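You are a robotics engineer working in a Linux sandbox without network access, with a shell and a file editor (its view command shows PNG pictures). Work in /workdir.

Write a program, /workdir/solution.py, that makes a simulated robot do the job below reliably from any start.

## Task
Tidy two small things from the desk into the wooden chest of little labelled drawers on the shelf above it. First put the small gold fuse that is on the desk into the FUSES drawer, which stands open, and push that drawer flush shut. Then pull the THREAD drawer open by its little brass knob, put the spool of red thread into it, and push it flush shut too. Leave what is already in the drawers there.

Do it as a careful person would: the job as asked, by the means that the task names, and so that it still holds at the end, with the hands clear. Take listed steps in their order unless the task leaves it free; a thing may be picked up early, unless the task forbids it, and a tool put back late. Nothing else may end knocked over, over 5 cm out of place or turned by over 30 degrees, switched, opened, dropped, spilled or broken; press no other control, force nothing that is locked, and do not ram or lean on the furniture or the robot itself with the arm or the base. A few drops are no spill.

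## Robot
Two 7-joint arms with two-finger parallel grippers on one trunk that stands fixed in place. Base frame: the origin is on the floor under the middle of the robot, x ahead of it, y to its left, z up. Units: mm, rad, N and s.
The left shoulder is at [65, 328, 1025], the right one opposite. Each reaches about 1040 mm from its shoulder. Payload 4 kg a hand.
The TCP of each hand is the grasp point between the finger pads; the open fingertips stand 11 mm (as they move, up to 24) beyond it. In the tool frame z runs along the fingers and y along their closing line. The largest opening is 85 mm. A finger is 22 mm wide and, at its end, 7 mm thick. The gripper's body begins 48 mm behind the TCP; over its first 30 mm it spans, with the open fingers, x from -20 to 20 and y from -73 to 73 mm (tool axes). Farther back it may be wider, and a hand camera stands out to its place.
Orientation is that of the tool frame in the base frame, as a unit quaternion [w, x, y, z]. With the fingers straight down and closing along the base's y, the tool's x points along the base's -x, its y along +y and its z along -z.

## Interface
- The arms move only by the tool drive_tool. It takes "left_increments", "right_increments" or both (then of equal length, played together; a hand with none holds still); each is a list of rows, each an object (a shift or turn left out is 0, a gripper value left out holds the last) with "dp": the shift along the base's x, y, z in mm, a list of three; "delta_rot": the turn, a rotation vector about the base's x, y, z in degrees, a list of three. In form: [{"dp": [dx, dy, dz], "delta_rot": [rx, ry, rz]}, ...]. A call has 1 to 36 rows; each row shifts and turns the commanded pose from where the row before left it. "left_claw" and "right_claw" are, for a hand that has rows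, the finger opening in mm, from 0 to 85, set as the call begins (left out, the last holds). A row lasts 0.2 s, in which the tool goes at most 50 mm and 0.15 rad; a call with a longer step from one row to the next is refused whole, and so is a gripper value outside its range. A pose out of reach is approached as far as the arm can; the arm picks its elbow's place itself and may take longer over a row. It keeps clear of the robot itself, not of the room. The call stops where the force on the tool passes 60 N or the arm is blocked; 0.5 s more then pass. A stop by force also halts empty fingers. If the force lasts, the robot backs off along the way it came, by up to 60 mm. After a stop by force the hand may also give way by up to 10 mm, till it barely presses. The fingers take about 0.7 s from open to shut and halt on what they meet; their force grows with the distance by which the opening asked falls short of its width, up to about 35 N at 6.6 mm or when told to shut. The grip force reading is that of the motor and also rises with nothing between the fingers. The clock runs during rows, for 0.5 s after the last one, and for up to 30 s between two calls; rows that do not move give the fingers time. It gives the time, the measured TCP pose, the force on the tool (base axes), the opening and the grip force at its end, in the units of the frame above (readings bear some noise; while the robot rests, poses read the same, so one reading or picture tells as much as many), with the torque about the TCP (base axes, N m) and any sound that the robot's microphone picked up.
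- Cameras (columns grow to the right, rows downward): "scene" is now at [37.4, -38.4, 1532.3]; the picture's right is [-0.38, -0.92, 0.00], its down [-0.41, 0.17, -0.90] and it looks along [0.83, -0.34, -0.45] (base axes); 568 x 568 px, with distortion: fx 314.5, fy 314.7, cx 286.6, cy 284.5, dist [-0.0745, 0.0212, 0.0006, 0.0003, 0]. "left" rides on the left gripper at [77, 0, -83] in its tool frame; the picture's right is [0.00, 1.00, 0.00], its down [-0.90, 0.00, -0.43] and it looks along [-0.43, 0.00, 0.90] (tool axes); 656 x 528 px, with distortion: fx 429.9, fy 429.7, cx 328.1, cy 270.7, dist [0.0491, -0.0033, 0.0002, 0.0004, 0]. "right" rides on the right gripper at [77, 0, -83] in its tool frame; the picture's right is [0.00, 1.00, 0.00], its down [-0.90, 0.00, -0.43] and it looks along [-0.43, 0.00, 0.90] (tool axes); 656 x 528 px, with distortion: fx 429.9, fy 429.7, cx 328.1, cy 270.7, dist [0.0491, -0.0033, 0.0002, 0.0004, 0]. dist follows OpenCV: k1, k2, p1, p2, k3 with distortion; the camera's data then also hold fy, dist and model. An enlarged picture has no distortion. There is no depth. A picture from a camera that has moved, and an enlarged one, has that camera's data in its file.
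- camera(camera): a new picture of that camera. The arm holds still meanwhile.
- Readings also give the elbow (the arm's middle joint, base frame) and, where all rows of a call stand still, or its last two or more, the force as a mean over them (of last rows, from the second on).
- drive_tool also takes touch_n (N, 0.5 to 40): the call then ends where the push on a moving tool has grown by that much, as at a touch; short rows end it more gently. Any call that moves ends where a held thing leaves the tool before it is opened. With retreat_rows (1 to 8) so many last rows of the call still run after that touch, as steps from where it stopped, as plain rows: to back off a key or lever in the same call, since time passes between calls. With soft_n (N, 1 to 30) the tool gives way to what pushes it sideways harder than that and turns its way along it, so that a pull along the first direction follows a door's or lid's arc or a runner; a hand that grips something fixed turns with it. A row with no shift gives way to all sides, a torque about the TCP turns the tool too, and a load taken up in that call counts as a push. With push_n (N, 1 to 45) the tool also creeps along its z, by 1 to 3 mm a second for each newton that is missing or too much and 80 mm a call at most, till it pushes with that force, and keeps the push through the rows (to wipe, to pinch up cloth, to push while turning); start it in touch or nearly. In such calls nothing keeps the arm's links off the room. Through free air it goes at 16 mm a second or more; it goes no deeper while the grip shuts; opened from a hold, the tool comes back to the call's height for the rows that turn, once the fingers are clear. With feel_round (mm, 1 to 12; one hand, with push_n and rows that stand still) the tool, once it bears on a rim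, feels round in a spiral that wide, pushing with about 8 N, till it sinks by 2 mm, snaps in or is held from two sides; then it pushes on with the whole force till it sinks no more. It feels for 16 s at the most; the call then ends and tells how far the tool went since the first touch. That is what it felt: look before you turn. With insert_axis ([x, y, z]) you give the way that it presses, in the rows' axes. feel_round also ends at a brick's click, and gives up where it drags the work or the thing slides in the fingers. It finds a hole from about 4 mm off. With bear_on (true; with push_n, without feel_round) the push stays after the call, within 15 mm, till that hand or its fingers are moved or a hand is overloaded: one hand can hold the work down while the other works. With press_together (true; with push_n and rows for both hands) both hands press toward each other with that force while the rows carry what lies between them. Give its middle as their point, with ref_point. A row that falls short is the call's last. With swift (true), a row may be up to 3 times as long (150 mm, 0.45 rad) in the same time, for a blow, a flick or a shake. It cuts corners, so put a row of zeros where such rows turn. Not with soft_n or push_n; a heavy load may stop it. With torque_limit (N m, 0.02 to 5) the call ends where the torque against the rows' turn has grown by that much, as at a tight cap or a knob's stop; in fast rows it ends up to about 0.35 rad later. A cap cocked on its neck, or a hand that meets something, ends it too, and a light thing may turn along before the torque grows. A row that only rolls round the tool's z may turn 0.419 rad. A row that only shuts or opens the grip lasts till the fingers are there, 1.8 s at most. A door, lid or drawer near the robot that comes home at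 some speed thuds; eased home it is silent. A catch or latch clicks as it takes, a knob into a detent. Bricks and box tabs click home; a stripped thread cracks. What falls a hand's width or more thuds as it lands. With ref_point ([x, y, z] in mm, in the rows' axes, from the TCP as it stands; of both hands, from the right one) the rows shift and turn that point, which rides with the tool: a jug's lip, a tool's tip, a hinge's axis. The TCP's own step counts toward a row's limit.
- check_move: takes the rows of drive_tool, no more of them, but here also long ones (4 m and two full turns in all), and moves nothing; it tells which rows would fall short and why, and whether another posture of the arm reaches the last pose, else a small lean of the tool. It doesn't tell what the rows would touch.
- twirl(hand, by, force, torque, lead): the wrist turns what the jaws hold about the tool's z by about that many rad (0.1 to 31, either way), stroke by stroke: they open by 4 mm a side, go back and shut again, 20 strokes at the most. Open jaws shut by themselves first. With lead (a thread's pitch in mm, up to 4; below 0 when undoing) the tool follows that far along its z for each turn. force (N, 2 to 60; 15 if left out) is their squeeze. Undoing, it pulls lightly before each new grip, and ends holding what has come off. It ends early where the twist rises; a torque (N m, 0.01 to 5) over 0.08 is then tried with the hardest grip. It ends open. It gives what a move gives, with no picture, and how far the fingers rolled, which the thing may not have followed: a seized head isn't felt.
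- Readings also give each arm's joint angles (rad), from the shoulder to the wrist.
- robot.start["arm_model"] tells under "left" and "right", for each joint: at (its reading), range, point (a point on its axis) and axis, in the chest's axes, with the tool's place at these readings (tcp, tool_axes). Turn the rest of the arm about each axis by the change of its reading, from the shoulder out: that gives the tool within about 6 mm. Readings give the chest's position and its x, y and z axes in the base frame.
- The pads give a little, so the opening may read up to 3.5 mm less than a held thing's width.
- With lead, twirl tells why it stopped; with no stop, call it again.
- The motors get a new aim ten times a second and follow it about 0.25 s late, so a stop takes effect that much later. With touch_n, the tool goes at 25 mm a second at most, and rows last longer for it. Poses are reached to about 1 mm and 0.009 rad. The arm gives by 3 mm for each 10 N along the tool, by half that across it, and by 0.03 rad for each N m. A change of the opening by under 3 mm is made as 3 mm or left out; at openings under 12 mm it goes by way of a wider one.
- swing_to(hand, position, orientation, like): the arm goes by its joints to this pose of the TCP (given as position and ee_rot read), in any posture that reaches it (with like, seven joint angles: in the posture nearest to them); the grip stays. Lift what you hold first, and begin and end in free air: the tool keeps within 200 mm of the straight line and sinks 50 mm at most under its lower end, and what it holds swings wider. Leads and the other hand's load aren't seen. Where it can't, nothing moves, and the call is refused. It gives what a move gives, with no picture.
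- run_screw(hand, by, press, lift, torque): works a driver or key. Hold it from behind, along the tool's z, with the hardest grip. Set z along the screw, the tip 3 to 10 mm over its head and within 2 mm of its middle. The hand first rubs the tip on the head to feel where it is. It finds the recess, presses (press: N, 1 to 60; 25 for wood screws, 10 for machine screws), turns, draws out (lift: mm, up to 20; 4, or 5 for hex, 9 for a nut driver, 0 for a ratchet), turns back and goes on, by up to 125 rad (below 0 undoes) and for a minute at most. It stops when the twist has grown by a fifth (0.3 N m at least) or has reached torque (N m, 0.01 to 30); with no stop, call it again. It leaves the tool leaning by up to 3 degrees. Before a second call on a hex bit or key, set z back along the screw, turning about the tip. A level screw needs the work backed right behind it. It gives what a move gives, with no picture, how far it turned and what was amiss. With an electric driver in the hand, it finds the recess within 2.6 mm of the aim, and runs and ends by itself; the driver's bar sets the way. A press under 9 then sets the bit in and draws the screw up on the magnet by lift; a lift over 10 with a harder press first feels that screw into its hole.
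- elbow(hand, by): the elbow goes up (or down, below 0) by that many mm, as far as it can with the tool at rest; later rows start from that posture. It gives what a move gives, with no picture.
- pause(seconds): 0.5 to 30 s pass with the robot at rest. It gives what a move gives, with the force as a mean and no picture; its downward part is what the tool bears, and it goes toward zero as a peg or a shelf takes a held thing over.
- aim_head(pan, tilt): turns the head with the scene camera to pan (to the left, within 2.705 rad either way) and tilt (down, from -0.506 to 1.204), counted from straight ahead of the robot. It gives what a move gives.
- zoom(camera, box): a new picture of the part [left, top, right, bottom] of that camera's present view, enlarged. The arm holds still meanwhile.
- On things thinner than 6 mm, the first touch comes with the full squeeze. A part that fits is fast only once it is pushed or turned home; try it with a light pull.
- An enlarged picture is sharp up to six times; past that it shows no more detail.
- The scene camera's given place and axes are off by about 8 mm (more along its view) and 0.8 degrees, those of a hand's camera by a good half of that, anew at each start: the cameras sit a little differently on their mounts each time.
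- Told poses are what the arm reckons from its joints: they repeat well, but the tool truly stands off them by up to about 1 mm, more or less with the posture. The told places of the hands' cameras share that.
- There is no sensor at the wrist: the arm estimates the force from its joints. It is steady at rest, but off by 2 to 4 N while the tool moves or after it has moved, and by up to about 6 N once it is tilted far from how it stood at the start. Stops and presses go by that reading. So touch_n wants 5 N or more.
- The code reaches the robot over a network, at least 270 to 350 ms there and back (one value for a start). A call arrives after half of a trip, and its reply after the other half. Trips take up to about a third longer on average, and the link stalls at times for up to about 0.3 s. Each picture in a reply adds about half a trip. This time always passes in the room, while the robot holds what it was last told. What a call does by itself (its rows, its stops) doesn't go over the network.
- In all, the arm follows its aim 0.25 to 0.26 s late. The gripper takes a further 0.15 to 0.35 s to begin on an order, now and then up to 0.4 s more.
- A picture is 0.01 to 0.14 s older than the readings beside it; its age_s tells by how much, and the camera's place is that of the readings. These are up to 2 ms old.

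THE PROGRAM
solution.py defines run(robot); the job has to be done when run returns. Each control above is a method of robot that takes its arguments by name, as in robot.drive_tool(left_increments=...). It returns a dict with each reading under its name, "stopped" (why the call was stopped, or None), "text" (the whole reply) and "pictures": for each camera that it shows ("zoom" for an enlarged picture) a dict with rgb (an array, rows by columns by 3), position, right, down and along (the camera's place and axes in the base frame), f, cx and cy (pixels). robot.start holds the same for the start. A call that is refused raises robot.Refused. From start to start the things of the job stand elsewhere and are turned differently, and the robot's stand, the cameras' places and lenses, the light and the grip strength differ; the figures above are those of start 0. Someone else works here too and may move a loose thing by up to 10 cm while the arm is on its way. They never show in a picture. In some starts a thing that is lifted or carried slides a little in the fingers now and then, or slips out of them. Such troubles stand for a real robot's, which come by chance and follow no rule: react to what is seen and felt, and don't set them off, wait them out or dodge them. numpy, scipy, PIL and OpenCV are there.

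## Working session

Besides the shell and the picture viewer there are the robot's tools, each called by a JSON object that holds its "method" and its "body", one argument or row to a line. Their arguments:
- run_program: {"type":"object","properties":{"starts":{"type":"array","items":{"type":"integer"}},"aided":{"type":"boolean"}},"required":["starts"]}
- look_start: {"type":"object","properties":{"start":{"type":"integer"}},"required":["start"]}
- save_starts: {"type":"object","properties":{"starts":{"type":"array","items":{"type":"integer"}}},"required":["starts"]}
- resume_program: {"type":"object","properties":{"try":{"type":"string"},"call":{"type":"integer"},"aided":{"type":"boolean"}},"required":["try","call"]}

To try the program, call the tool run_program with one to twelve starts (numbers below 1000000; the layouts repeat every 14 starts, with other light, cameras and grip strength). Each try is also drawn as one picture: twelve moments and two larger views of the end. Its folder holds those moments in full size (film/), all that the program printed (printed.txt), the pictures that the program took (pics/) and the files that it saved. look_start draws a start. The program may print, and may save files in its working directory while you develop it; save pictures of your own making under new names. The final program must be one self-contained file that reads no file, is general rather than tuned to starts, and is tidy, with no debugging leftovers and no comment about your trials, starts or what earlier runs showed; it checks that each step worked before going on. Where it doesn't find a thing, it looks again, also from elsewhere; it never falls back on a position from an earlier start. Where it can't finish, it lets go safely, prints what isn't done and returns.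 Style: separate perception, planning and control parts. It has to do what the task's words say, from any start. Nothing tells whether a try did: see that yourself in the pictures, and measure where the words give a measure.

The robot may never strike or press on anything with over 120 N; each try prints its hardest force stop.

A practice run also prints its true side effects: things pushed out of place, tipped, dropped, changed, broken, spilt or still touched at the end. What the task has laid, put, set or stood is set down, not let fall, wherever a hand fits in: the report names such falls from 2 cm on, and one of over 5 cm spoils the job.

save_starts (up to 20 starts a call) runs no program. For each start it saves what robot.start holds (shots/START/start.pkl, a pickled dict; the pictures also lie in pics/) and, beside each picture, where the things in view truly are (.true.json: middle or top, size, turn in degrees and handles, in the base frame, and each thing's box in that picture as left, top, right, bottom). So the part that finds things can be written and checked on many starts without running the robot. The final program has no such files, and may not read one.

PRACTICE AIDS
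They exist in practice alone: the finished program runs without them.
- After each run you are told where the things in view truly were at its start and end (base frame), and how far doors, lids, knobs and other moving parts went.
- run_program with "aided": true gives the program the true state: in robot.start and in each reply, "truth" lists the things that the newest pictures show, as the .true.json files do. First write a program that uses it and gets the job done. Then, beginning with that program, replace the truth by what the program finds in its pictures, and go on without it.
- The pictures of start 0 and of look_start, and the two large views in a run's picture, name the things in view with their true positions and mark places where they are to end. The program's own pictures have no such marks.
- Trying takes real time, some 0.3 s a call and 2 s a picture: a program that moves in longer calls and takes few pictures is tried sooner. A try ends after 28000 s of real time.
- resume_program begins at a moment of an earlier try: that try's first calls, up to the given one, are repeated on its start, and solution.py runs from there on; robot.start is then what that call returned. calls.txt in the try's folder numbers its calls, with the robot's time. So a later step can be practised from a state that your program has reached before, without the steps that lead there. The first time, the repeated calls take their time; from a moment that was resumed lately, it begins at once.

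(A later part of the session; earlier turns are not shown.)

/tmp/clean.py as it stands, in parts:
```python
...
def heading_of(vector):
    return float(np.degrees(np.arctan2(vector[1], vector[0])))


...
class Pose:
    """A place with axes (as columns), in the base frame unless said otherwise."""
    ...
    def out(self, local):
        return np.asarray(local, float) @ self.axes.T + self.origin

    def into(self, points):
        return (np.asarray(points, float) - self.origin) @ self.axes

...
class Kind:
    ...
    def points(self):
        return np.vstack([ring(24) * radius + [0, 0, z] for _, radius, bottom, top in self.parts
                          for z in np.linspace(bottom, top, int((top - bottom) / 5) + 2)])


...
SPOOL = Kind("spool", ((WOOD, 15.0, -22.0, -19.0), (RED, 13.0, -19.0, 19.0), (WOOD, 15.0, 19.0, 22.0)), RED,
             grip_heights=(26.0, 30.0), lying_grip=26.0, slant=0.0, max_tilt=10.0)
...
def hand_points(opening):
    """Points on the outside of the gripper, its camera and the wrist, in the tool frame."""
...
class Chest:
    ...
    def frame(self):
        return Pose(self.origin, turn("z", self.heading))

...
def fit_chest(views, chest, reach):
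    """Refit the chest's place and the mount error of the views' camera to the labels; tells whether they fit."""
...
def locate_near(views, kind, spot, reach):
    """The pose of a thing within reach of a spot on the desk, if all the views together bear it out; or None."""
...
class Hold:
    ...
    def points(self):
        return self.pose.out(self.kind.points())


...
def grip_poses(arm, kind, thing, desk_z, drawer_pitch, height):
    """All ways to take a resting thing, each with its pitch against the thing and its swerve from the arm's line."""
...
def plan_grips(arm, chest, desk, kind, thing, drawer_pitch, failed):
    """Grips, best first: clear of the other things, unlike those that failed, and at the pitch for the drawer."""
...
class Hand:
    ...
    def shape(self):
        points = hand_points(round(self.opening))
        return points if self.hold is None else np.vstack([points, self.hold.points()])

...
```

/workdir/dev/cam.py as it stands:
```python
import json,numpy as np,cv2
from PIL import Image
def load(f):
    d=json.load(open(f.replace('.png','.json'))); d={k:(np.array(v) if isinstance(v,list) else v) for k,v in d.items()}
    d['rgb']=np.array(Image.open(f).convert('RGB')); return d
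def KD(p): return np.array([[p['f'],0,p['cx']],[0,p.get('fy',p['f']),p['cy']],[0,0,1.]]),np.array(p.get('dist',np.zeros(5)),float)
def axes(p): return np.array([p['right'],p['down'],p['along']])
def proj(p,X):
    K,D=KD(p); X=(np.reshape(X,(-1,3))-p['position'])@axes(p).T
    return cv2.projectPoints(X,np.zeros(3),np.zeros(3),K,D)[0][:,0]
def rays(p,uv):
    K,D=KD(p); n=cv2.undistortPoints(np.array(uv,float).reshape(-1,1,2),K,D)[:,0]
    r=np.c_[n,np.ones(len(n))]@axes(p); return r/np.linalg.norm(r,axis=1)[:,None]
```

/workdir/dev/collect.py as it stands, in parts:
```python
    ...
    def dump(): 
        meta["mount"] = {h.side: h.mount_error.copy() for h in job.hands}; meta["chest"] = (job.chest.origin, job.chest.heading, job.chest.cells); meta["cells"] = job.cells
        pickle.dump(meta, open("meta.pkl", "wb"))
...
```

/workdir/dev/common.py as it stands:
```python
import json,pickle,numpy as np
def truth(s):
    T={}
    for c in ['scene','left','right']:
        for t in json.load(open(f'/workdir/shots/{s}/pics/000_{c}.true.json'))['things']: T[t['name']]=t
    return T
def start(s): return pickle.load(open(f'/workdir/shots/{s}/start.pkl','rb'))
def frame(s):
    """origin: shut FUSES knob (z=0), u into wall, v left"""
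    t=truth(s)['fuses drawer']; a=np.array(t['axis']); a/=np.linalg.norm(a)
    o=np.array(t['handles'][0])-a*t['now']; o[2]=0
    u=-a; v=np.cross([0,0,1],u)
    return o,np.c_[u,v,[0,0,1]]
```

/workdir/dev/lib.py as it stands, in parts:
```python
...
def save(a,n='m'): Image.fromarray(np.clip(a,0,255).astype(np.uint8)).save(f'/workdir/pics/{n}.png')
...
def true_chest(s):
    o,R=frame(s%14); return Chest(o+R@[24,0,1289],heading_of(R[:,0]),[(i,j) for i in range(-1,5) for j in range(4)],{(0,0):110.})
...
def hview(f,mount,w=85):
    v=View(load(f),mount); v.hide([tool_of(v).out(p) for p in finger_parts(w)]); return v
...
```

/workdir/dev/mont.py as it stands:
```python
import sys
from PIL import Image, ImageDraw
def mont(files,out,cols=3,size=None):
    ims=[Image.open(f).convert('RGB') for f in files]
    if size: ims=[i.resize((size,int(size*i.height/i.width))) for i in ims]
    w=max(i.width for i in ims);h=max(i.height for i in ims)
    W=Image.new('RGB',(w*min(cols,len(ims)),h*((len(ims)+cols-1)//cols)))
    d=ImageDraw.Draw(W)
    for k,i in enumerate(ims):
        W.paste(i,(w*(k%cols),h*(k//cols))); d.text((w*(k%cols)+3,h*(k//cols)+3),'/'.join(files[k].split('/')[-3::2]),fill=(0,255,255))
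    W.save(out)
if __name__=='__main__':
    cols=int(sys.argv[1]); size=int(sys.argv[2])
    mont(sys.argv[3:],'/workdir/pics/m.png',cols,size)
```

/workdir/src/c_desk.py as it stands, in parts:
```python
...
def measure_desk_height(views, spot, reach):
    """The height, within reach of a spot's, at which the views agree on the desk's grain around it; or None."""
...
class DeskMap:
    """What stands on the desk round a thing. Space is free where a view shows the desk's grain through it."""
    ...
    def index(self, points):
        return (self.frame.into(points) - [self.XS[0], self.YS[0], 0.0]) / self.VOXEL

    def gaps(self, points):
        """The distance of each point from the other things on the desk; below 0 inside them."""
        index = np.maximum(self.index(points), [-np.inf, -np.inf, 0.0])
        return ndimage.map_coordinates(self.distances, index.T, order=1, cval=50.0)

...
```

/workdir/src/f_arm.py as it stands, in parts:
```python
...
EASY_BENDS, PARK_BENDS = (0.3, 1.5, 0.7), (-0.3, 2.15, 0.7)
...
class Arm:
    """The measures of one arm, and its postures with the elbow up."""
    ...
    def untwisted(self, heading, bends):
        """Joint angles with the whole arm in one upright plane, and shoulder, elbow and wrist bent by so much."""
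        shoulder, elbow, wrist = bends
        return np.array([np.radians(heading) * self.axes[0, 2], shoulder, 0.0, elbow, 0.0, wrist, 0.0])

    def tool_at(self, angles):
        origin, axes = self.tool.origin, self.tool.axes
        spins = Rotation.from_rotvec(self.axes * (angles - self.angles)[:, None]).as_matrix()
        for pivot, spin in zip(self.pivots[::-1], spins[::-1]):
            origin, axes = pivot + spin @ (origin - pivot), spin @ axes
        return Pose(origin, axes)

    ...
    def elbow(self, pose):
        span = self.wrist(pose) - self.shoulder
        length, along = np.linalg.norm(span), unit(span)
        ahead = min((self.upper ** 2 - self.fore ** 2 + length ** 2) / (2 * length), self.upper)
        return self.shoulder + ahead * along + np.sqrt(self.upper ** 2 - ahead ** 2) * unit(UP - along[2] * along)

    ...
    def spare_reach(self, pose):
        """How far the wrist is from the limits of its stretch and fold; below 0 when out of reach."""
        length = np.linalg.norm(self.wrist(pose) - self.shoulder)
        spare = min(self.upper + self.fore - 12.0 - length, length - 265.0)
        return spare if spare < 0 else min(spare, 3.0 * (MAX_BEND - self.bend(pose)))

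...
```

{"method": "run_program", "body": {
  "starts": [108,109,110,111,112,113]
}}

```text
start 108: the program ran to its end; ended at 544 s after 183 calls; force stops 0; side effects: none; picture: runs/027_start108/film.png
truly, at the start (base frame, mm): plug fuse middle [671.0, 37.0, 774.0], turned -146.0 degrees; fuses drawer middle [894.0, -56.0, 1261.0], slid to 110.0 (shut 0.0, open 115.0); thread drawer middle [1004.0, -161.0, 1261.0], slid to 0.0 (shut 0.0, open 115.0); thread spool middle [657.0, -95.0, 782.0], turned 131.0 degrees; pill cup middle [600.0, 370.0, 780.0], turned -90.0 degrees; brooch middle [580.0, -340.0, 766.0], turned -90.0 degrees; reading glasses middle [580.0, -200.0, 769.0], turned -90.0 degrees
truly, at the end (base frame, mm): plug fuse middle [1039.0, -41.0, 1252.0], turned 175.0 degrees; fuses drawer middle [1004.0, -56.0, 1261.0], slid to -0.0 (shut 0.0, open 115.0); thread drawer middle [1004.0, -161.0, 1261.0], slid to -0.0 (shut 0.0, open 115.0); thread spool middle [981.0, -176.0, 1261.0], turned 164.0 degrees; rechargeable battery middle [580.0, -563.0, 766.0], turned -90.0 degrees; rechargeable battery middle [580.0, -608.0, 766.0], turned -90.0 degrees; plant mister middle [712.0, 576.0, 908.0], turned 70.0 degrees; plant mister trigger middle [743.0, 564.0, 964.0], turned to -0.0 degrees (shut 0.0, open 24.0); rechargeable battery middle [580.0, -653.0, 766.0], turned -90.0 degrees; pill cup middle [600.0, 370.0, 780.0], turned -90.0 degrees; brooch middle [580.0, -340.0, 766.0], turned -90.0 degrees
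truly, parts that move: fuses drawer slides from 0 (shut) to 115 (open) mm: 110 at the start, -0 to 110.2 on the way, -0 at the end; thread drawer slides from 0 (shut) to 115 (open) mm: 0 at the start, 0 to 109.7 on the way, -0 at the end; plant mister trigger turns from 0 (shut) to 24 (open) degrees: -0 at the start, -0 to -0 on the way, -0 at the end; magnets drawer slides from 0 (shut) to 115 (open) mm: 0 at the start, 0 to 0 on the way, 0 at the end; rings drawer slides from 0 (shut) to 115 (open) mm: 0 at the start, 0 to 0 on the way, 0 at the end; chalk drawer slides from 0 (shut) to 115 (open) mm: 0 at the start, 0 to 0 on the way, 0 at the end; beads drawer slides from 0 (shut) to 115 (open) mm: 0 at the start, 0 to 0 on the way, 0 at the end; spares drawer slides from 0 (shut) to 115 (open) mm: 0 at the start, 0 to 0 on the way, 0 at the end
The fuse and the spool are in their drawers, and both drawers are shut.

start 109: the program ran to its end; ended at 420 s after 149 calls; force stops 0; side effects: none; picture: runs/027_start109/film.png
truly, at the start (base frame, mm): plug fuse middle [686.0, 132.0, 774.0], turned 57.0 degrees; fuses drawer middle [894.0, -156.0, 1261.0], slid to 110.0 (shut 0.0, open 115.0); thread drawer middle [1004.0, -261.0, 1261.0], slid to 0.0 (shut 0.0, open 115.0); thread spool middle [672.0, -106.0, 782.0], turned -4.0 degrees; reading glasses middle [580.0, -300.0, 769.0], turned -90.0 degrees; pill cup middle [600.0, 270.0, 780.0], turned -90.0 degrees; plant mister trigger middle [743.0, 464.0, 964.0], turned to -0.0 degrees (shut 0.0, open 24.0); brooch middle [580.0, -440.0, 766.0], turned -90.0 degrees; plant mister middle [712.0, 476.0, 908.0], turned 70.0 degrees
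truly, at the end (base frame, mm): plug fuse middle [1043.0, -165.0, 1253.0], turned 152.0 degrees; fuses drawer middle [1004.0, -156.0, 1261.0], slid to -0.0 (shut 0.0, open 115.0); thread drawer middle [1004.0, -261.0, 1261.0], slid to -0.0 (shut 0.0, open 115.0); thread spool middle [976.0, -278.0, 1261.0], turned -35.0 degrees; brooch middle [580.0, -440.0, 766.0], turned -90.0 degrees; plant mister middle [712.0, 476.0, 908.0], turned 70.0 degrees; plant mister trigger middle [743.0, 464.0, 964.0], turned to -0.0 degrees (shut 0.0, open 24.0); rechargeable battery middle [580.0, -663.0, 766.0], turned -90.0 degrees; rechargeable battery middle [580.0, -708.0, 766.0], turned -90.0 degrees; reading glasses middle [580.0, -300.0, 769.0], turned -90.0 degrees
truly, parts that move: fuses drawer slides from 0 (shut) to 115 (open) mm: 110 at the start, -0 to 110.1 on the way, -0 at the end; thread drawer slides from 0 (shut) to 115 (open) mm: 0 at the start, 0 to 109.1 on the way, -0 at the end; plant mister trigger turns from 0 (shut) to 24 (open) degrees: -0 at the start, -0 to -0 on the way, -0 at the end; magnets drawer slides from 0 (shut) to 115 (open) mm: 0 at the start, 0 to 0 on the way, 0 at the end; chalk drawer slides from 0 (shut) to 115 (open) mm: 0 at the start, 0 to 0 on the way, 0 at the end; rings drawer slides from 0 (shut) to 115 (open) mm: 0 at the start, 0 to 0 on the way, 0 at the end; spares drawer slides from 0 (shut) to 115 (open) mm: 0 at the start, 0 to 0 on the way, 0 at the end; beads drawer slides from 0 (shut) to 115 (open) mm: 0 at the start, 0 to 0 on the way, 0 at the end
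The fuse and the spool are in their drawers, and both drawers are shut.

start 110: the program ran to its end; ended at 427 s after 152 calls; force stops 0; side effects: none; picture: runs/027_start110/film.png
truly, at the start (base frame, mm): plug fuse middle [694.0, 429.0, 774.0], turned 100.0 degrees; fuses drawer middle [894.0, 244.0, 1261.0], slid to 110.0 (shut 0.0, open 115.0); thread drawer middle [1004.0, 139.0, 1261.0], slid to 0.0 (shut 0.0, open 115.0); thread spool middle [711.0, 282.0, 782.0], turned -93.0 degrees; rechargeable battery middle [580.0, -353.0, 766.0], turned -90.0 degrees; rechargeable battery middle [580.0, -308.0, 766.0], turned -90.0 degrees; rechargeable battery middle [580.0, -263.0, 766.0], turned -90.0 degrees; right hearing aid middle [596.0, 321.0, 765.0], turned -90.0 degrees; left hearing aid middle [596.0, 401.0, 765.0], turned -90.0 degrees; shopping list middle [580.0, -480.0, 761.0], its own corners [[506.0, -436.0, 760.0], [515.0, -536.0, 761.0], [654.0, -524.0, 760.0], [645.0, -424.0, 760.0]], 100% lying open
truly, at the end (base frame, mm): plug fuse middle [1005.0, 237.0, 1253.0], turned 104.0 degrees; fuses drawer middle [1004.0, 244.0, 1261.0], slid to -0.0 (shut 0.0, open 115.0); thread drawer middle [1004.0, 139.0, 1261.0], slid to -0.0 (shut 0.0, open 115.0); thread spool middle [985.0, 121.0, 1261.0], turned -129.0 degrees; paid stamp middle [560.0, -620.0, 794.0], turned -90.0 degrees; shopping list middle [580.0, -480.0, 761.0], its own corners [[506.0, -436.0, 760.0], [515.0, -536.0, 761.0], [654.0, -524.0, 760.0], [645.0, -424.0, 760.0]], 100% lying open; left hearing aid middle [596.0, 401.0, 765.0], turned -90.0 degrees; rechargeable battery middle [580.0, -353.0, 766.0], turned -90.0 degrees; pill cup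 middle [600.0, 670.0, 780.0], turned -90.0 degrees; rechargeable battery middle [580.0, -308.0, 766.0], turned -90.0 degrees; receipt pad middle [580.0, -730.0, 764.0], turned -90.0 degrees; right hearing aid middle [596.0, 321.0, 765.0], turned -90.0 degrees
truly, parts that move: fuses drawer slides from 0 (shut) to 115 (open) mm: 110 at the start, -0 to 110 on the way, -0 at the end; thread drawer slides from 0 (shut) to 115 (open) mm: 0 at the start, 0 to 110.2 on the way, -0 at the end; chalk drawer slides from 0 (shut) to 115 (open) mm: 0 at the start, 0 to 0 on the way, 0 at the end; magnets drawer slides from 0 (shut) to 115 (open) mm: 0 at the start, 0 to 0 on the way, 0 at the end; spares drawer slides from 0 (shut) to 115 (open) mm: 0 at the start, 0 to 0 on the way, 0 at the end; rings drawer slides from 0 (shut) to 115 (open) mm: 0 at the start, 0 to 0 on the way, 0 at the end; dice drawer slides from 0 (shut) to 115 (open) mm: 0 at the start, 0 to 0 on the way, 0 at the end; beads drawer slides from 0 (shut) to 115 (open) mm: 0 at the start, 0 to 0 on the way, 0 at the end
The fuse and the spool are in their drawers, and both drawers are shut.

start 111: the program ran to its end; ended at 457 s after 161 calls; force stops 0; side effects: none; picture: runs/027_start111/film.png
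truly, at the start (base frame, mm): plug fuse middle [769.0, 462.0, 774.0], turned -61.0 degrees; fuses drawer middle [894.0, 244.0, 1261.0], slid to 110.0 (shut 0.0, open 115.0); thread drawer middle [1004.0, 139.0, 1261.0], slid to 0.0 (shut 0.0, open 115.0); thread spool middle [714.0, 315.0, 782.0], turned -5.0 degrees; rechargeable battery middle [580.0, -353.0, 766.0], turned -90.0 degrees; rechargeable battery middle [580.0, -308.0, 766.0], turned -90.0 degrees; rechargeable battery middle [580.0, -263.0, 766.0], turned -90.0 degrees; right hearing aid middle [596.0, 321.0, 765.0], turned -90.0 degrees; left hearing aid middle [596.0, 401.0, 765.0], turned -90.0 degrees; shopping list middle [580.0, -480.0, 761.0], its own corners [[506.0, -436.0, 760.0], [515.0, -536.0, 761.0], [654.0, -524.0, 760.0], [645.0, -424.0, 760.0]], 100% lying open
truly, at the end (base frame, mm): fuses drawer middle [1004.0, 244.0, 1261.0], slid to -0.0 (shut 0.0, open 115.0); thread drawer middle [1004.0, 139.0, 1261.0], slid to -0.0 (shut 0.0, open 115.0); thread spool middle [981.0, 121.0, 1261.0], turned -53.0 degrees; paid stamp middle [560.0, -620.0, 794.0], turned -90.0 degrees; shopping list middle [580.0, -480.0, 761.0], its own corners [[506.0, -436.0, 760.0], [515.0, -536.0, 761.0], [654.0, -524.0, 760.0], [645.0, -424.0, 760.0]], 100% lying open; left hearing aid middle [596.0, 401.0, 765.0], turned -90.0 degrees; pill cup middle [600.0, 670.0, 780.0], turned -90.0 degrees; rechargeable battery middle [580.0, -353.0, 766.0], turned -90.0 degrees; rechargeable battery middle [580.0, -308.0, 766.0], turned -90.0 degrees; right hearing aid middle [596.0, 321.0, 765.0], turned -90.0 degrees; receipt pad middle [580.0, -730.0, 764.0], turned -90.0 degrees
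truly, parts that move: fuses drawer slides from 0 (shut) to 115 (open) mm: 110 at the start, -0 to 110 on the way, -0 at the end; thread drawer slides from 0 (shut) to 115 (open) mm: 0 at the start, 0 to 110.2 on the way, -0 at the end; chalk drawer slides from 0 (shut) to 115 (open) mm: 0 at the start, 0 to 0 on the way, 0 at the end; spares drawer slides from 0 (shut) to 115 (open) mm: 0 at the start, 0 to 0 on the way, 0 at the end; magnets drawer slides from 0 (shut) to 115 (open) mm: 0 at the start, 0 to 0 on the way, 0 at the end; rings drawer slides from 0 (shut) to 115 (open) mm: 0 at the start, 0 to 0 on the way, 0 at the end; dice drawer slides from 0 (shut) to 115 (open) mm: 0 at the start, 0 to 0 on the way, 0 at the end; thimbles drawer slides from 0 (shut) to 115 (open) mm: 0 at the start, 0 to 0 on the way, 0 at the end
The fuse and the spool are in their drawers, and both drawers are shut.

start 112: the program ran to its end; ended at 1639 s after 552 calls; force stops 0; side effects: none; picture: runs/027_start112/film.png
truly, at the start (base frame, mm): plug fuse middle [671.0, -138.0, 774.0], turned 132.0 degrees; fuses drawer middle [875.0, -459.0, 1261.0], slid to 110.0 (shut 0.0, open 115.0); thread drawer middle [879.0, -611.0, 1261.0], slid to 0.0 (shut 0.0, open 115.0); thread spool middle [750.0, -272.0, 782.0], turned -157.0 degrees; brooch middle [453.0, -438.0, 766.0], turned -135.0 degrees; reading glasses middle [552.0, -339.0, 769.0], turned -135.0 degrees; Monday evening lid middle [480.0, -582.0, 784.0], turned to -0.0 degrees (shut 0.0, open 125.0); Tuesday evening lid middle [462.0, -600.0, 784.0], turned to -0.0 degrees (shut 0.0, open 125.0)
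truly, at the end (base frame, mm): fuses drawer middle [953.0, -537.0, 1261.0], slid to -0.0 (shut 0.0, open 115.0); thread drawer middle [803.0, -535.0, 1261.0], slid to 107.5 (shut 0.0, open 115.0); thread spool middle [800.0, -454.0, 774.0], turned -71.0 degrees; thread drawer inside top [804.0, -537.0, 1239.0], turned -135.0 degrees; Wednesday evening lid middle [443.0, -619.0, 784.0], turned to -0.0 degrees (shut 0.0, open 125.0); Tuesday evening lid middle [462.0, -600.0, 784.0], turned to -0.0 degrees (shut 0.0, open 125.0); Thursday evening lid middle [425.0, -637.0, 784.0], turned to -0.0 degrees (shut 0.0, open 125.0); Monday evening lid middle [480.0, -582.0, 784.0], turned to -0.0 degrees (shut 0.0, open 125.0); Friday evening lid middle [407.0, -656.0, 784.0], turned to -0.0 degrees (shut 0.0, open 125.0); Saturday evening lid middle [388.0, -674.0, 784.0], turned to -0.0 degrees (shut 0.0, open 125.0); brooch middle [453.0, -438.0, 766.0], turned -135.0 degrees; evening pill box middle [426.0, -638.0, 771.0], turned -135.0 degrees; Sunday evening lid middle [370.0, -692.0, 784.0], turned to -0.0 degrees (shut 0.0, open 125.0); rechargeable battery middle [263.0, -628.0, 766.0], turned -135.0 degrees; rechargeable battery middle [231.0, -659.0, 766.0], turned -135.0 degrees; ultrasonic cleaner clean key middle [623.0, -519.0, 794.0], slid to -0.0 (shut 0.0, open 4.0)
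truly, parts that move: fuses drawer slides from 0 (shut) to 115 (open) mm: 110 at the start, -0 to 110.2 on the way, -0 at the end; thread drawer slides from 0 (shut) to 115 (open) mm: 0 at the start, 0 to 107.5 on the way, 107.5 at the end; Monday evening lid turns from 0 (shut) to 125 (open) degrees: -0 at the start, -0 to -0 on the way, -0 at the end; Tuesday evening lid turns from 0 (shut) to 125 (open) degrees: -0 at the start, -0 to -0 on the way, -0 at the end; Wednesday evening lid turns from 0 (shut) to 125 (open) degrees: -0 at the start, -0 to -0 on the way, -0 at the end; Thursday evening lid turns from 0 (shut) to 125 (open) degrees: -0 at the start, -0 to -0 on the way, -0 at the end; Friday evening lid turns from 0 (shut) to 125 (open) degrees: -0 at the start, -0 to -0 on the way, -0 at the end; Saturday evening lid turns from 0 (shut) to 125 (open) degrees: -0 at the start, -0 to -0 on the way, -0 at the end
Trying again: the spool slipped from the fingers.
Trying again: the hand met something on its way down to the spool.
Trying again: the hand met something on its way down to the spool.
Trying again: the hand met something on its way down to the spool.
Trying again: the hand met something on its way down to the spool.
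Trying again: the hand met something on its way down to the spool.
Trying again: the hand met something on its way down to the spool.
Trying again: the hand met something on its way down to the spool.
Trying again: the hand met something on its way down to the spool.
Trying again: the hand met something on its way down to the spool.
Starting the step anew: the spool got away too often.
Trying again: the hand met something on its way down to the spool.
Trying again: the hand met something on its way down to the spool.
Trying again: the hand met something on its way down to the spool.
Stopped: the right hand fell 4 mm short. Not done: pull the THREAD drawer open and put the spool into it; push the THREAD drawer shut.

start 113: the program ran to its end; ended at 470 s after 162 calls; force stops 0; side effects: none; picture: runs/027_start113/film.png
truly, at the start (base frame, mm): plug fuse middle [548.0, 547.0, 774.0], turned -142.0 degrees; fuses drawer middle [894.0, 244.0, 1261.0], slid to 110.0 (shut 0.0, open 115.0); thread drawer middle [1004.0, 139.0, 1261.0], slid to 0.0 (shut 0.0, open 115.0); thread spool middle [641.0, 221.0, 782.0], turned 42.0 degrees; rechargeable battery middle [580.0, -353.0, 766.0], turned -90.0 degrees; rechargeable battery middle [580.0, -308.0, 766.0], turned -90.0 degrees; rechargeable battery middle [580.0, -263.0, 766.0], turned -90.0 degrees; right hearing aid middle [596.0, 321.0, 765.0], turned -90.0 degrees; left hearing aid middle [596.0, 401.0, 765.0], turned -90.0 degrees; shopping list middle [580.0, -480.0, 761.0], its own corners [[506.0, -436.0, 760.0], [515.0, -536.0, 761.0], [654.0, -524.0, 760.0], [645.0, -424.0, 760.0]], 100% lying open
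truly, at the end (base frame, mm): plug fuse middle [985.0, 249.0, 1253.0], turned -129.0 degrees; fuses drawer middle [1004.0, 244.0, 1261.0], slid to -0.0 (shut 0.0, open 115.0); thread drawer middle [1004.0, 139.0, 1261.0], slid to -0.0 (shut 0.0, open 115.0); thread spool middle [982.0, 119.0, 1261.0], turned 73.0 degrees; paid stamp middle [560.0, -620.0, 794.0], turned -90.0 degrees; shopping list middle [580.0, -480.0, 761.0], its own corners [[506.0, -436.0, 760.0], [515.0, -536.0, 761.0], [654.0, -524.0, 760.0], [645.0, -424.0, 760.0]], 100% lying open; left hearing aid middle [596.0, 401.0, 765.0], turned -90.0 degrees; rechargeable battery middle [580.0, -353.0, 766.0], turned -90.0 degrees; pill cup middle [600.0, 670.0, 780.0], turned -90.0 degrees; rechargeable battery middle [580.0, -308.0, 766.0], turned -90.0 degrees; receipt pad middle [580.0, -730.0, 764.0], turned -90.0 degrees; right hearing aid middle [596.0, 321.0, 765.0], turned -90.0 degrees
truly, parts that move: fuses drawer slides from 0 (shut) to 115 (open) mm: 110 at the start, -0 to 110 on the way, -0 at the end; thread drawer slides from 0 (shut) to 115 (open) mm: 0 at the start, 0 to 109 on the way, -0 at the end; chalk drawer slides from 0 (shut) to 115 (open) mm: 0 at the start, 0 to 0 on the way, 0 at the end; spares drawer slides from 0 (shut) to 115 (open) mm: 0 at the start, 0 to 0 on the way, 0 at the end; magnets drawer slides from 0 (shut) to 115 (open) mm: 0 at the start, 0 to 0 on the way, 0 at the end; dice drawer slides from 0 (shut) to 115 (open) mm: 0 at the start, 0 to 0 on the way, 0 at the end; rings drawer slides from 0 (shut) to 115 (open) mm: 0 at the start, 0 to 0 on the way, 0 at the end; thimbles drawer slides from 0 (shut) to 115 (open) mm: 0 at the start, 0 to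 0 on the way, 0 at the end
The fuse and the spool are in their drawers, and both drawers are shut.
```

```bash
cd /workdir && sed -n 125,215p runs/027_start112/calls.txt | tr '\n' ';'; echo; ls runs/027_start112/pics/*.png | xargs -n1 basename | tr '\n' ' ' | cut -c1-1500
```

```text
125 341.1 s swing_to;126 346.3 s swing_to;127 346.6 s camera;128 349.3 s swing_to;129 349.7 s camera;130 355.1 s swing_to;131 355.4 s camera;132 360.7 s swing_to;133 364.6 s swing_to;134 364.9 s camera;135 369.7 s swing_to;136 370.1 s camera;137 374.5 s swing_to;138 374.9 s camera;139 379.4 s swing_to;140 379.7 s camera;141 387.1 s swing_to;142 391.5 s swing_to;143 391.9 s camera;144 395.4 s swing_to;145 395.8 s camera;146 403.7 s swing_to;147 404.1 s camera;148 408.9 s swing_to;149 409.3 s camera;150 417.5 s swing_to;151 420.4 s swing_to;152 423.5 s swing_to;153 423.8 s camera;154 429.5 s swing_to;155 435.3 s swing_to;156 435.6 s camera;157 438.0 s swing_to;158 438.3 s camera;159 442.9 s swing_to;160 449.3 s swing_to;161 449.7 s check_move;162 451.3 s drive_tool;163 456.3 s drive_tool;164 458.7 s drive_tool;165 460.4 s drive_tool;166 465.1 s swing_to;167 465.4 s camera;168 469.9 s swing_to;169 470.3 s camera;170 477.8 s swing_to;171 482.2 s swing_to;172 482.6 s camera;173 486.4 s swing_to;174 486.7 s camera;175 494.6 s swing_to;176 495.0 s camera;177 499.9 s swing_to;178 500.2 s camera;179 508.4 s swing_to;180 511.2 s swing_to;181 514.3 s swing_to;182 514.6 s camera;183 520.3 s swing_to;184 526.1 s swing_to;185 526.4 s camera;186 528.7 s swing_to;187 529.0 s camera;188 534.7 s swing_to;189 537.4 s swing_to;190 539.1 s swing_to;191 539.5 s check_move;192 541.1 s drive_tool;193 544.9 s drive_tool;194 546.7 s drive_tool;195 548.4 s drive_tool;196 558.4 s swing_to;197 558.7 s camera;198 563.3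 s swing_to;199 563.6 s camera;200 571.0 s swing_to;201 575.6 s swing_to;202 575.9 s camera;203 579.6 s swing_to;204 580.0 s camera;205 588.5 s swing_to;206 588.9 s camera;207 593.8 s swing_to;208 594.1 s camera;209 602.3 s swing_to;210 605.2 s swing_to;211 608.2 s swing_to;212 608.6 s camera;213 614.3 s swing_to;214 620.0 s swing_to;215 620.4 s camera;
000_left.png 000_right.png 000_scene.png 006_scene.png 008_scene.png 009_zoom.png 012_right.png 015_right.png 018_right.png 020_right.png 023_right.png 027_right.png 031_right.png 036_right.png 041_right.png 044_right.png 047_right.png 049_right.png 054_right.png 056_right.png 064_right.png 085_right.png 102_right.png 105_right.png 117_right.png 120_right.png 127_right.png 129_right.png 132_right.png 135_right.png 138_right.png 144_right.png 154_right.png 156_right.png 160_right.png 162_right.png 164_right.png 168_right.png 170_right.png 172_right.png 174_right.png 178_right.png 180_right.png 182_right.png 185_right.png 189_right.png 193_right.png 195_right.png 205_right.png 207_right.png 210_right.png 213_right.png 215_right.png 217_right.png 222_right.png 225_right.png 227_right.png 238_right.png 240_right.png 244_right.png 246_right.png 248_right.png 250_right.png 255_right.png 258_right.png 260_right.png 271_right.png 273_right.png 276_right.png 278_right.png 281_right.png 283_right.png 287_right.png 290_right.png 292_right.png 302_right.png 304_right.png 308_right.png 310_right.png 312_right.png 314_right.png 318_right.png 322_right.png 324_right.png 333_right.png 335_right.png 340_right.png 342_right.png 344_right.png 346_right.png 350_right.png 354_right.png 356_right.png 366_right.png 368_right.png 372_right.png 374_right.png 376_right.png 378_right.png 382_right.png 385_right.png 387_right.png 398_right.png 400_right.png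 403_right.png 405_right.png 408_right.png 410_
```

View /workdir/runs/027_start112/film.png

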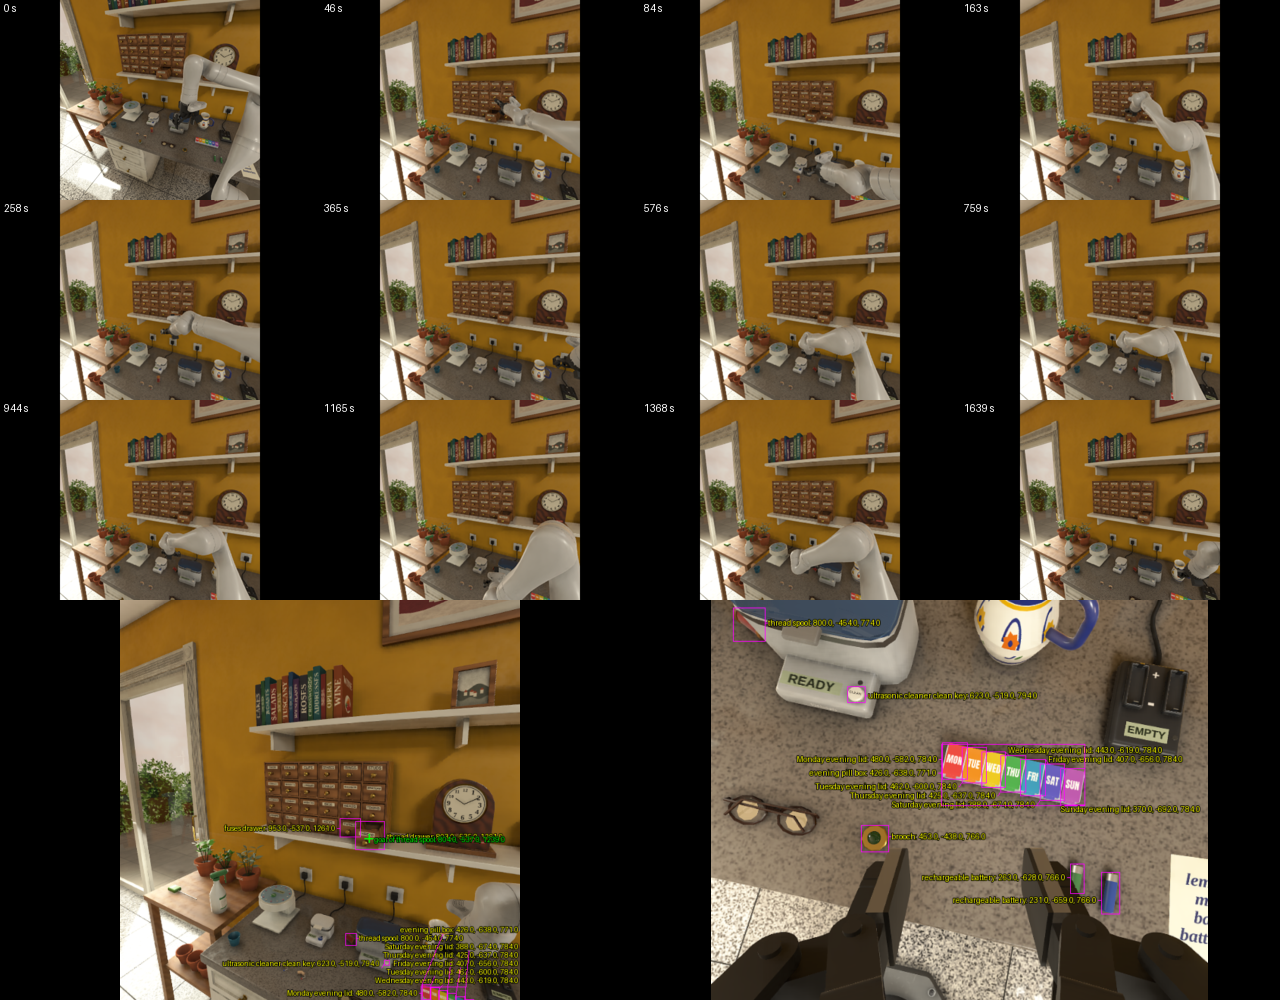

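```bash
cd /workdir && sed -n 112,126p runs/027_start112/calls.txt | tr '\n' ';'; P=runs/027_start112/pics; python3 dev/mont.py 3 440 $P/144_right.png $P/154_right.png $P/178_right.png $P/180_right.png $P/182_right.png $P/185_right.png $P/189_right.png $P/193_right.png $P/195_right.png
```

```text
112 309.1 s drive_tool;113 309.5 s camera;114 310.8 s drive_tool;115 314.0 s drive_tool;116 315.7 s drive_tool;117 319.7 s drive_tool;118 323.3 s swing_to;119 324.6 s pause;120 326.7 s drive_tool;121 329.2 s swing_to;122 329.5 s camera;123 333.2 s swing_to;124 333.5 s camera;125 341.1 s swing_to;126 346.3 s swing_to;
```

View /workdir/pics/m.png

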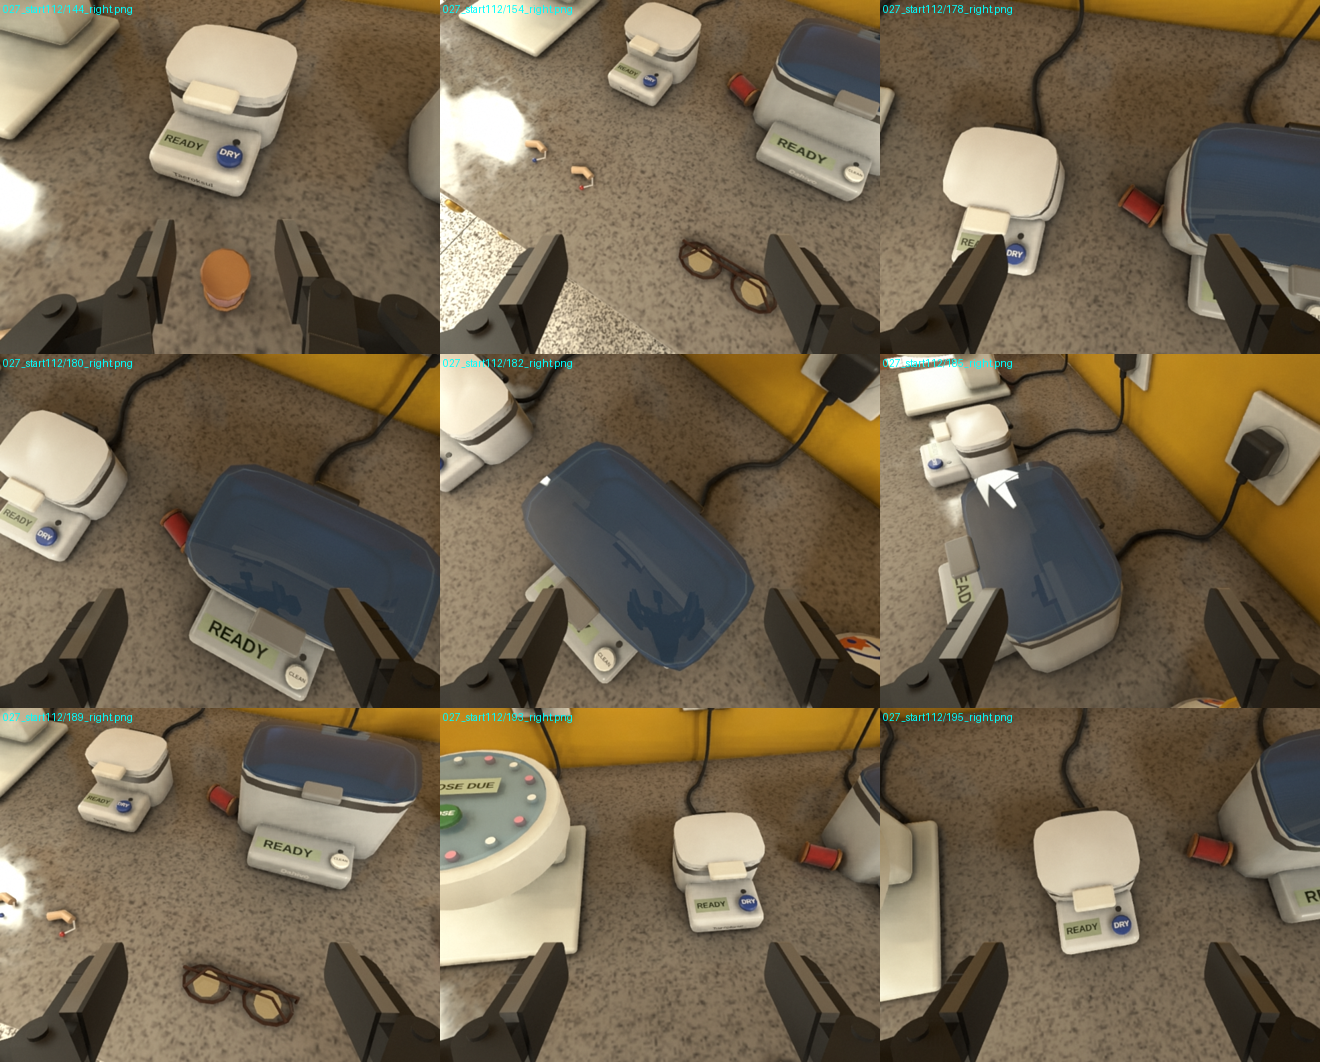

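```bash
cd /workdir && cat dev/lib.py; cat dev/slip.py; ls shots | head -30 | tr '\n' ' '; ls runs/027_start112/pics/*.json | head -12 | xargs -n1 basename | tr '\n' ' '; cat runs/027_start112/pics/154_right.json
```

```text
import glob,sys,json
import numpy as np
from PIL import Image
src=''.join(open(f).read() for f in sorted(glob.glob('/workdir/src/[a-z]_*.py')))
exec(compile(src,'sol','exec'))
from cam import load
from common import truth,frame
import common
np.set_printoptions(precision=2,suppress=True,linewidth=160)
def save(a,n='m'): Image.fromarray(np.clip(a,0,255).astype(np.uint8)).save(f'/workdir/pics/{n}.png')
def tile(ims,cols):
    ims=[np.dstack([i]*3) if i.ndim==2 else i for i in ims]
    h=max(i.shape[0] for i in ims);w=max(i.shape[1] for i in ims)
    W=np.zeros((h*((len(ims)+cols-1)//cols),w*cols,3),np.uint8)
    for k,i in enumerate(ims): W[h*(k//cols):h*(k//cols)+i.shape[0],w*(k%cols):w*(k%cols)+i.shape[1]]=np.clip(i,0,255)
    return W
def true_chest(s):
    o,R=frame(s%14); return Chest(o+R@[24,0,1289],heading_of(R[:,0]),[(i,j) for i in range(-1,5) for j in range(4)],{(0,0):110.})
import pickle
def groups(run):
    m=pickle.load(open(f'/workdir/runs/{run}/meta.pkl','rb'))
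    calls=[int(l.split()[0]) for l in open(f'/workdir/runs/{run}/trace.txt') if l.split()[1] in('camera','zoom')]
    F=dict(zip(calls,[f for f in sorted(glob.glob(f'/workdir/runs/{run}/pics/*.png')) if '/000_' not in f]))
    for kind,side,ns,T,op in m['groups']:
        c=Chest(*m['chest'],dict(op)); c.names=m['cells']
        yield kind,[hview(F[n],m['mount'][side].copy()) for n in ns],T,c
RUNS=['007_start8','008_start21','009_start14','009_start15','009_start16','009_start19']

def tool_of(v):
    A=np.array([[0,1,0],[-.9031,0,-.4294],[-.4294,0,.9031]]).T
    R=v.told.axes@A.T; return Pose(v.told.origin-R@[77,0,-83],R)
def hview(f,mount,w=85):
    v=View(load(f),mount); v.hide([tool_of(v).out(p) for p in finger_parts(w)]); return v
def looks(run):
    """every hand look of a traced run: (meta dict, View)"""
    m=pickle.load(open(f'/workdir/runs/{run}/meta.pkl','rb'))
    calls=[int(l.split()[0]) for l in open(f'/workdir/runs/{run}/trace.txt') if len(l.split())>1 and l.split()[1] in('camera','zoom')]
    F=dict(zip(calls,[f for f in sorted(glob.glob(f'/workdir/runs/{run}/pics/*.png')) if '/000_' not in f]))
    for g in m['groups']:
        g['file']=F[g['n']]; g['tool']=Pose(*g['tool']); g['chest']=Chest(*g['chest'])
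        if g['hold']: K=FUSE if g['hold'][0]=='fuse' else SPOOL; g['hold']=Hold(K,Pose(*g['hold'][1:]),0)
        yield g
def view_of(g):
    v=View(load(g['file']),g['mount']); v.hide([g['tool'].out(p) for p in finger_parts(round(g['opening']))]); return v
SLIPS = {"fuse": 2, "spool": 2}; RNG = []
def _rng(link):
    if not RNG: RNG.append(np.random.default_rng(int(link.start["pictures"]["scene"]["f"] * 1000) + SEED))
    return RNG[0]
SEED = 0
def _drop(self):
    h = self.hold; self.hold = None
    self.link.call("drive_tool", **{f"{self.side}_increments": [{}], f"{self.side}_claw": 42.0})
    self.link.call("drive_tool", **{f"{self.side}_increments": [{}], f"{self.side}_claw": 0.0})
    self.hold = h; LOG("## FAKE slip", h.kind.name, self.pose.origin)
    self.order("pause", seconds=0.5)
def _rise(self, pose, f=Hand.rise_to):
    if self.hold is not None and SLIPS[self.hold.kind.name] > 0 and self.pose.origin[2] < 900:
        SLIPS[self.hold.kind.name] -= 1; r = _rng(self.link); p = self.pose.shifted(45 * UP)
        self.drive([p], step=12.0)
        up = abs((p.axes @ self.hold.pose.axes)[2, 2]) > 0.7
        if up:
            q = Pose(p.origin, turn("z", r.uniform(-35, 35)) @ Rotation.from_rotvec(UP * 0 + np.radians(r.uniform(35, 45)) * unit(np.cross(UP, p.axes[:, 2]))).as_matrix() @ p.axes @ turn("z", r.uniform(-30, 30)))
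            self.drive([q], touch_n=9.0)
        _drop(self)
    f(self, pose)
Hand.rise_to = _rise
0 1 10 11 12 13 2 3 4 5 6 7 8 9 000_left.json 000_right.json 000_scene.json 006_scene.json 008_scene.json 009_zoom.json 012_right.json 015_right.json 018_right.json 020_right.json 023_right.json 027_right.json {"position": [519.3, -254.3, 1099.3], "right": [-0.2324, -0.9726, 0.0014], "down": [-0.8708, 0.2075, -0.4458], "along": [0.4333, -0.1048, -0.8951], "f": 429.9, "cx": 328.1, "cy": 270.7, "fy": 429.7, "dist": [0.0491, -0.0033, 0.0002, 0.0004, 0], "model": "radial", "age_s": 0.042}
```

{"method": "save_starts", "body": {
  "starts": [112]
}}

```text
shots/112: start.pkl, pics/000_scene.true.json, pics/000_right.true.json, pics/000_left.true.json
```

```bash
cd /workdir/dev && cat > t21.py <<'EOF'
from lib import *
import time
start=pickle.load(open('/workdir/shots/112/start.pkl','rb'))
P='/workdir/runs/027_start112/pics/%03d_right.png'
mount=np.zeros(6)
chest=true_chest(112)
lv=[hview(P%n,mount) for n in (12,15,18,20,23,27,31,36)]
print([fit_chest(lv[:1],chest,32.)]+[fit_chest(lv,chest,r) for r in (15.,5.)],mount,chest.origin,chest.heading)
chest.openings={(-1,0):107.}
arm=Arm(start,'right'); la=Arm(start,'left'); p=la.tool_at(la.untwisted(32,PARK_BENDS)); arm.idle_arm=np.linspace(p.origin,la.elbow(p),10)
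print(arm.upper,arm.fore,arm.hand)
views=[hview(P%n,mount) for n in (172,174,178,180,182,185,189,193,195)]
spot=np.array([800,-454,760.])
z=measure_desk_height(views[:4],spot,6.); print(z)
thing=locate_near(views[:4],SPOOL,np.r_[spot[:2],z],160.); print(thing.origin,heading_of(thing.axes[:,2]))
desk=DeskMap(views,Pose(np.r_[thing.origin[:2],z],chest.frame.axes),thing.out(SPOOL.points()))
pickle.dump((mount,(chest.origin,chest.heading),z,(thing.origin,thing.axes)),open('/tmp/c112.pkl','wb'))
H=desk.heights[::-1,::-1]
im=cv2.applyColorMap(np.uint8(H*1.5),cv2.COLORMAP_JET)[...,::-1].copy()
for q in desk.index(thing.out(SPOOL.points())): im[H.shape[0]-1-int(round(q[0])),H.shape[1]-1-int(round(q[1]))]=255
save(cv2.resize(im,None,fx=4,fy=4,interpolation=0))
t=time.time()
for g in islice(plan_grips(arm,chest,desk,SPOOL,thing,30.,[]),14):
    print(round(heading_of(g.pose.axes[:,2])),round(np.degrees(np.arcsin(-g.pose.axes[2,2]))),'camhead',round(heading_of(g.pose.axes[:,0])),g.opening,'clear %.1f cost %.0f spare %.0f'%(g.clearance,g.cost,arm.spare_reach(g.pose)),g.for_drawer)
print(time.time()-t)
for hold,pose,pitch,sw in grip_poses(arm,SPOOL,thing,z,30.,26.):
    print(pitch,round(sw),round(arm.spare_reach(pose)),round(desk.gaps(pose.out(hand_points(38))).min(),1),round(hold.bite,1))
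EOF
python3 t21.py
```

```text
[True, True, True] [-3.77  0.39 -8.22  0.22 -0.07 -0.06] [ 896.25 -480.25 1291.69] -44.84067886598685
420.7925141919708 314.45915474032546 309.50420029459997
762.25
[ 800.67 -448.25  777.25] 18.452043130795616
18 70 camhead -162 46 clear -30.4 cost 811 spare 86 True
18 70 camhead -162 46 clear -30.4 cost 814 spare 86 True
18 70 camhead -162 38 clear -30.4 cost 815 spare 86 True
18 70 camhead -162 38 clear -30.4 cost 818 spare 86 True
18 60 camhead 18 46 clear -26.9 cost 826 spare 108 False
18 60 camhead 18 46 clear -26.9 cost 829 spare 108 False
18 60 camhead 18 38 clear -26.9 cost 830 spare 108 False
18 60 camhead 18 38 clear -26.9 cost 833 spare 108 False
18 68 camhead -162 46 clear -31.2 cost 837 spare 95 True
18 68 camhead -162 46 clear -31.2 cost 840 spare 95 True
18 68 camhead -162 38 clear -31.2 cost 841 spare 95 True
18 68 camhead -162 38 clear -31.2 cost 844 spare 95 True
18 60 camhead -162 46 clear -33.8 cost 920 spare 130 True
18 60 camhead -162 46 clear -33.8 cost 923 spare 130 True
0.3174903392791748
30.0 28 -186 -14.2 7.8
22.0 28 -150 -8.9 8.8
20.0 28 -140 -7.4 9.1
10.0 28 -91 -3.0 10.8
0.0 28 -39 -7.3 12.5
-15.0 28 37 -22.9 8.7
-30.0 28 108 -26.9 4.3
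-45.0 28 165 -34.6 -0.4
30.0 -152 130 -33.8 7.8
22.0 -152 95 -31.2 8.8
20.0 -152 86 -30.4 9.1
10.0 -152 37 -25.7 10.8
0.0 -152 -13 -23.4 12.5
-15.0 -152 -89 -16.8 8.7
-30.0 -152 -161 -9.3 4.3
-45.0 -152 -226 -15.0 -0.4
```

View /workdir/pics/m.png

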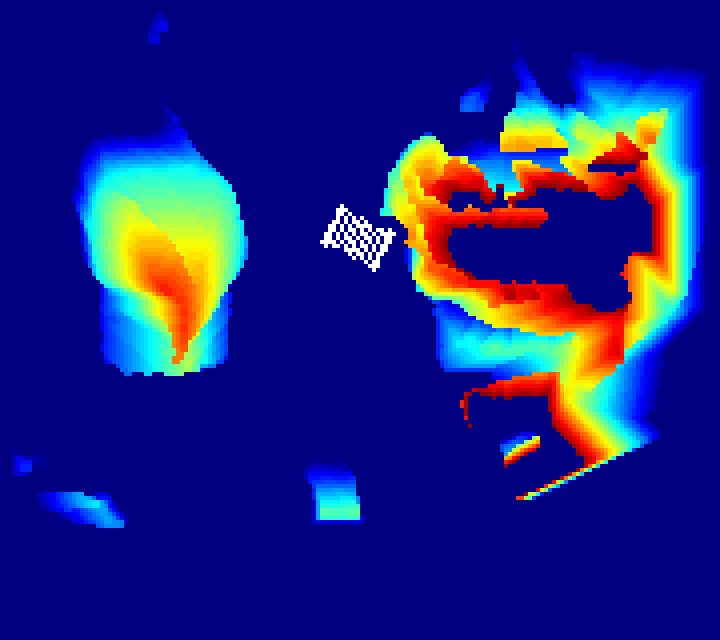

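```bash
cd /workdir/dev && cat common.py | head -40; cat > t22.py <<'EOF'
from lib import *
seen={}
for s in range(14):
    c=true_chest(s)
    for f in glob.glob(f'/workdir/shots/{s}/pics/*.true.json'):
        d=json.load(open(f))
        for t in (d if isinstance(d,list) else d.get('things',d.get('truth'))):
            if 'centre' in t and 750<t['centre'][2]<1000 and t['name'] not in('plug fuse','thread spool'):
                l=c.frame.into(t['centre'])
                seen.setdefault((t['name'],round(l[1]/20)),(l[:2].round(),round(t['centre'][2]-760),t.get('size')))
for k,v in sorted(seen.items(),key=lambda kv:kv[1][0][1]):
    if 'evening lid' not in k[0]: print(k[0],*v)
EOF
python3 t22.py
```

```text
import json,pickle,numpy as np
def truth(s):
    T={}
    for c in ['scene','left','right']:
        for t in json.load(open(f'/workdir/shots/{s}/pics/000_{c}.true.json'))['things']: T[t['name']]=t
    return T
def start(s): return pickle.load(open(f'/workdir/shots/{s}/start.pkl','rb'))
def frame(s):
    """origin: shut FUSES knob (z=0), u into wall, v left"""
    t=truth(s)['fuses drawer']; a=np.array(t['axis']); a/=np.linalg.norm(a)
    o=np.array(t['handles'][0])-a*t['now']; o[2]=0
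    u=-a; v=np.cross([0,0,1],u)
    return o,np.c_[u,v,[0,0,1]]
shopping list [-349. -724.] 1 None
rechargeable battery [-349. -597.] 6 [14.0, 50.0, 14.0]
rechargeable battery [-349. -552.] 6 [14.0, 50.0, 14.0]
rechargeable battery [-349. -507.] 6 [14.0, 50.0, 14.0]
brooch [-348. -284.] 6 [36.0, 35.0, 11.0]
reading glasses [-348. -144.] 9 [124.0, 40.0, 19.0]
hearing aid dryer dry key [-166.   71.] 31 None
right hearing aid [-333.   77.] 5 [33.0, 33.0, 14.0]
left hearing aid [-333.  157.] 5 [33.0, 33.0, 14.0]
pill cup [-329.  426.] 20 [54.0, 54.0, 41.0]
plant mister trigger [-186.  620.] 204 None
plant mister [-217.  632.] 148 [80.0, 105.0, 216.0]
```

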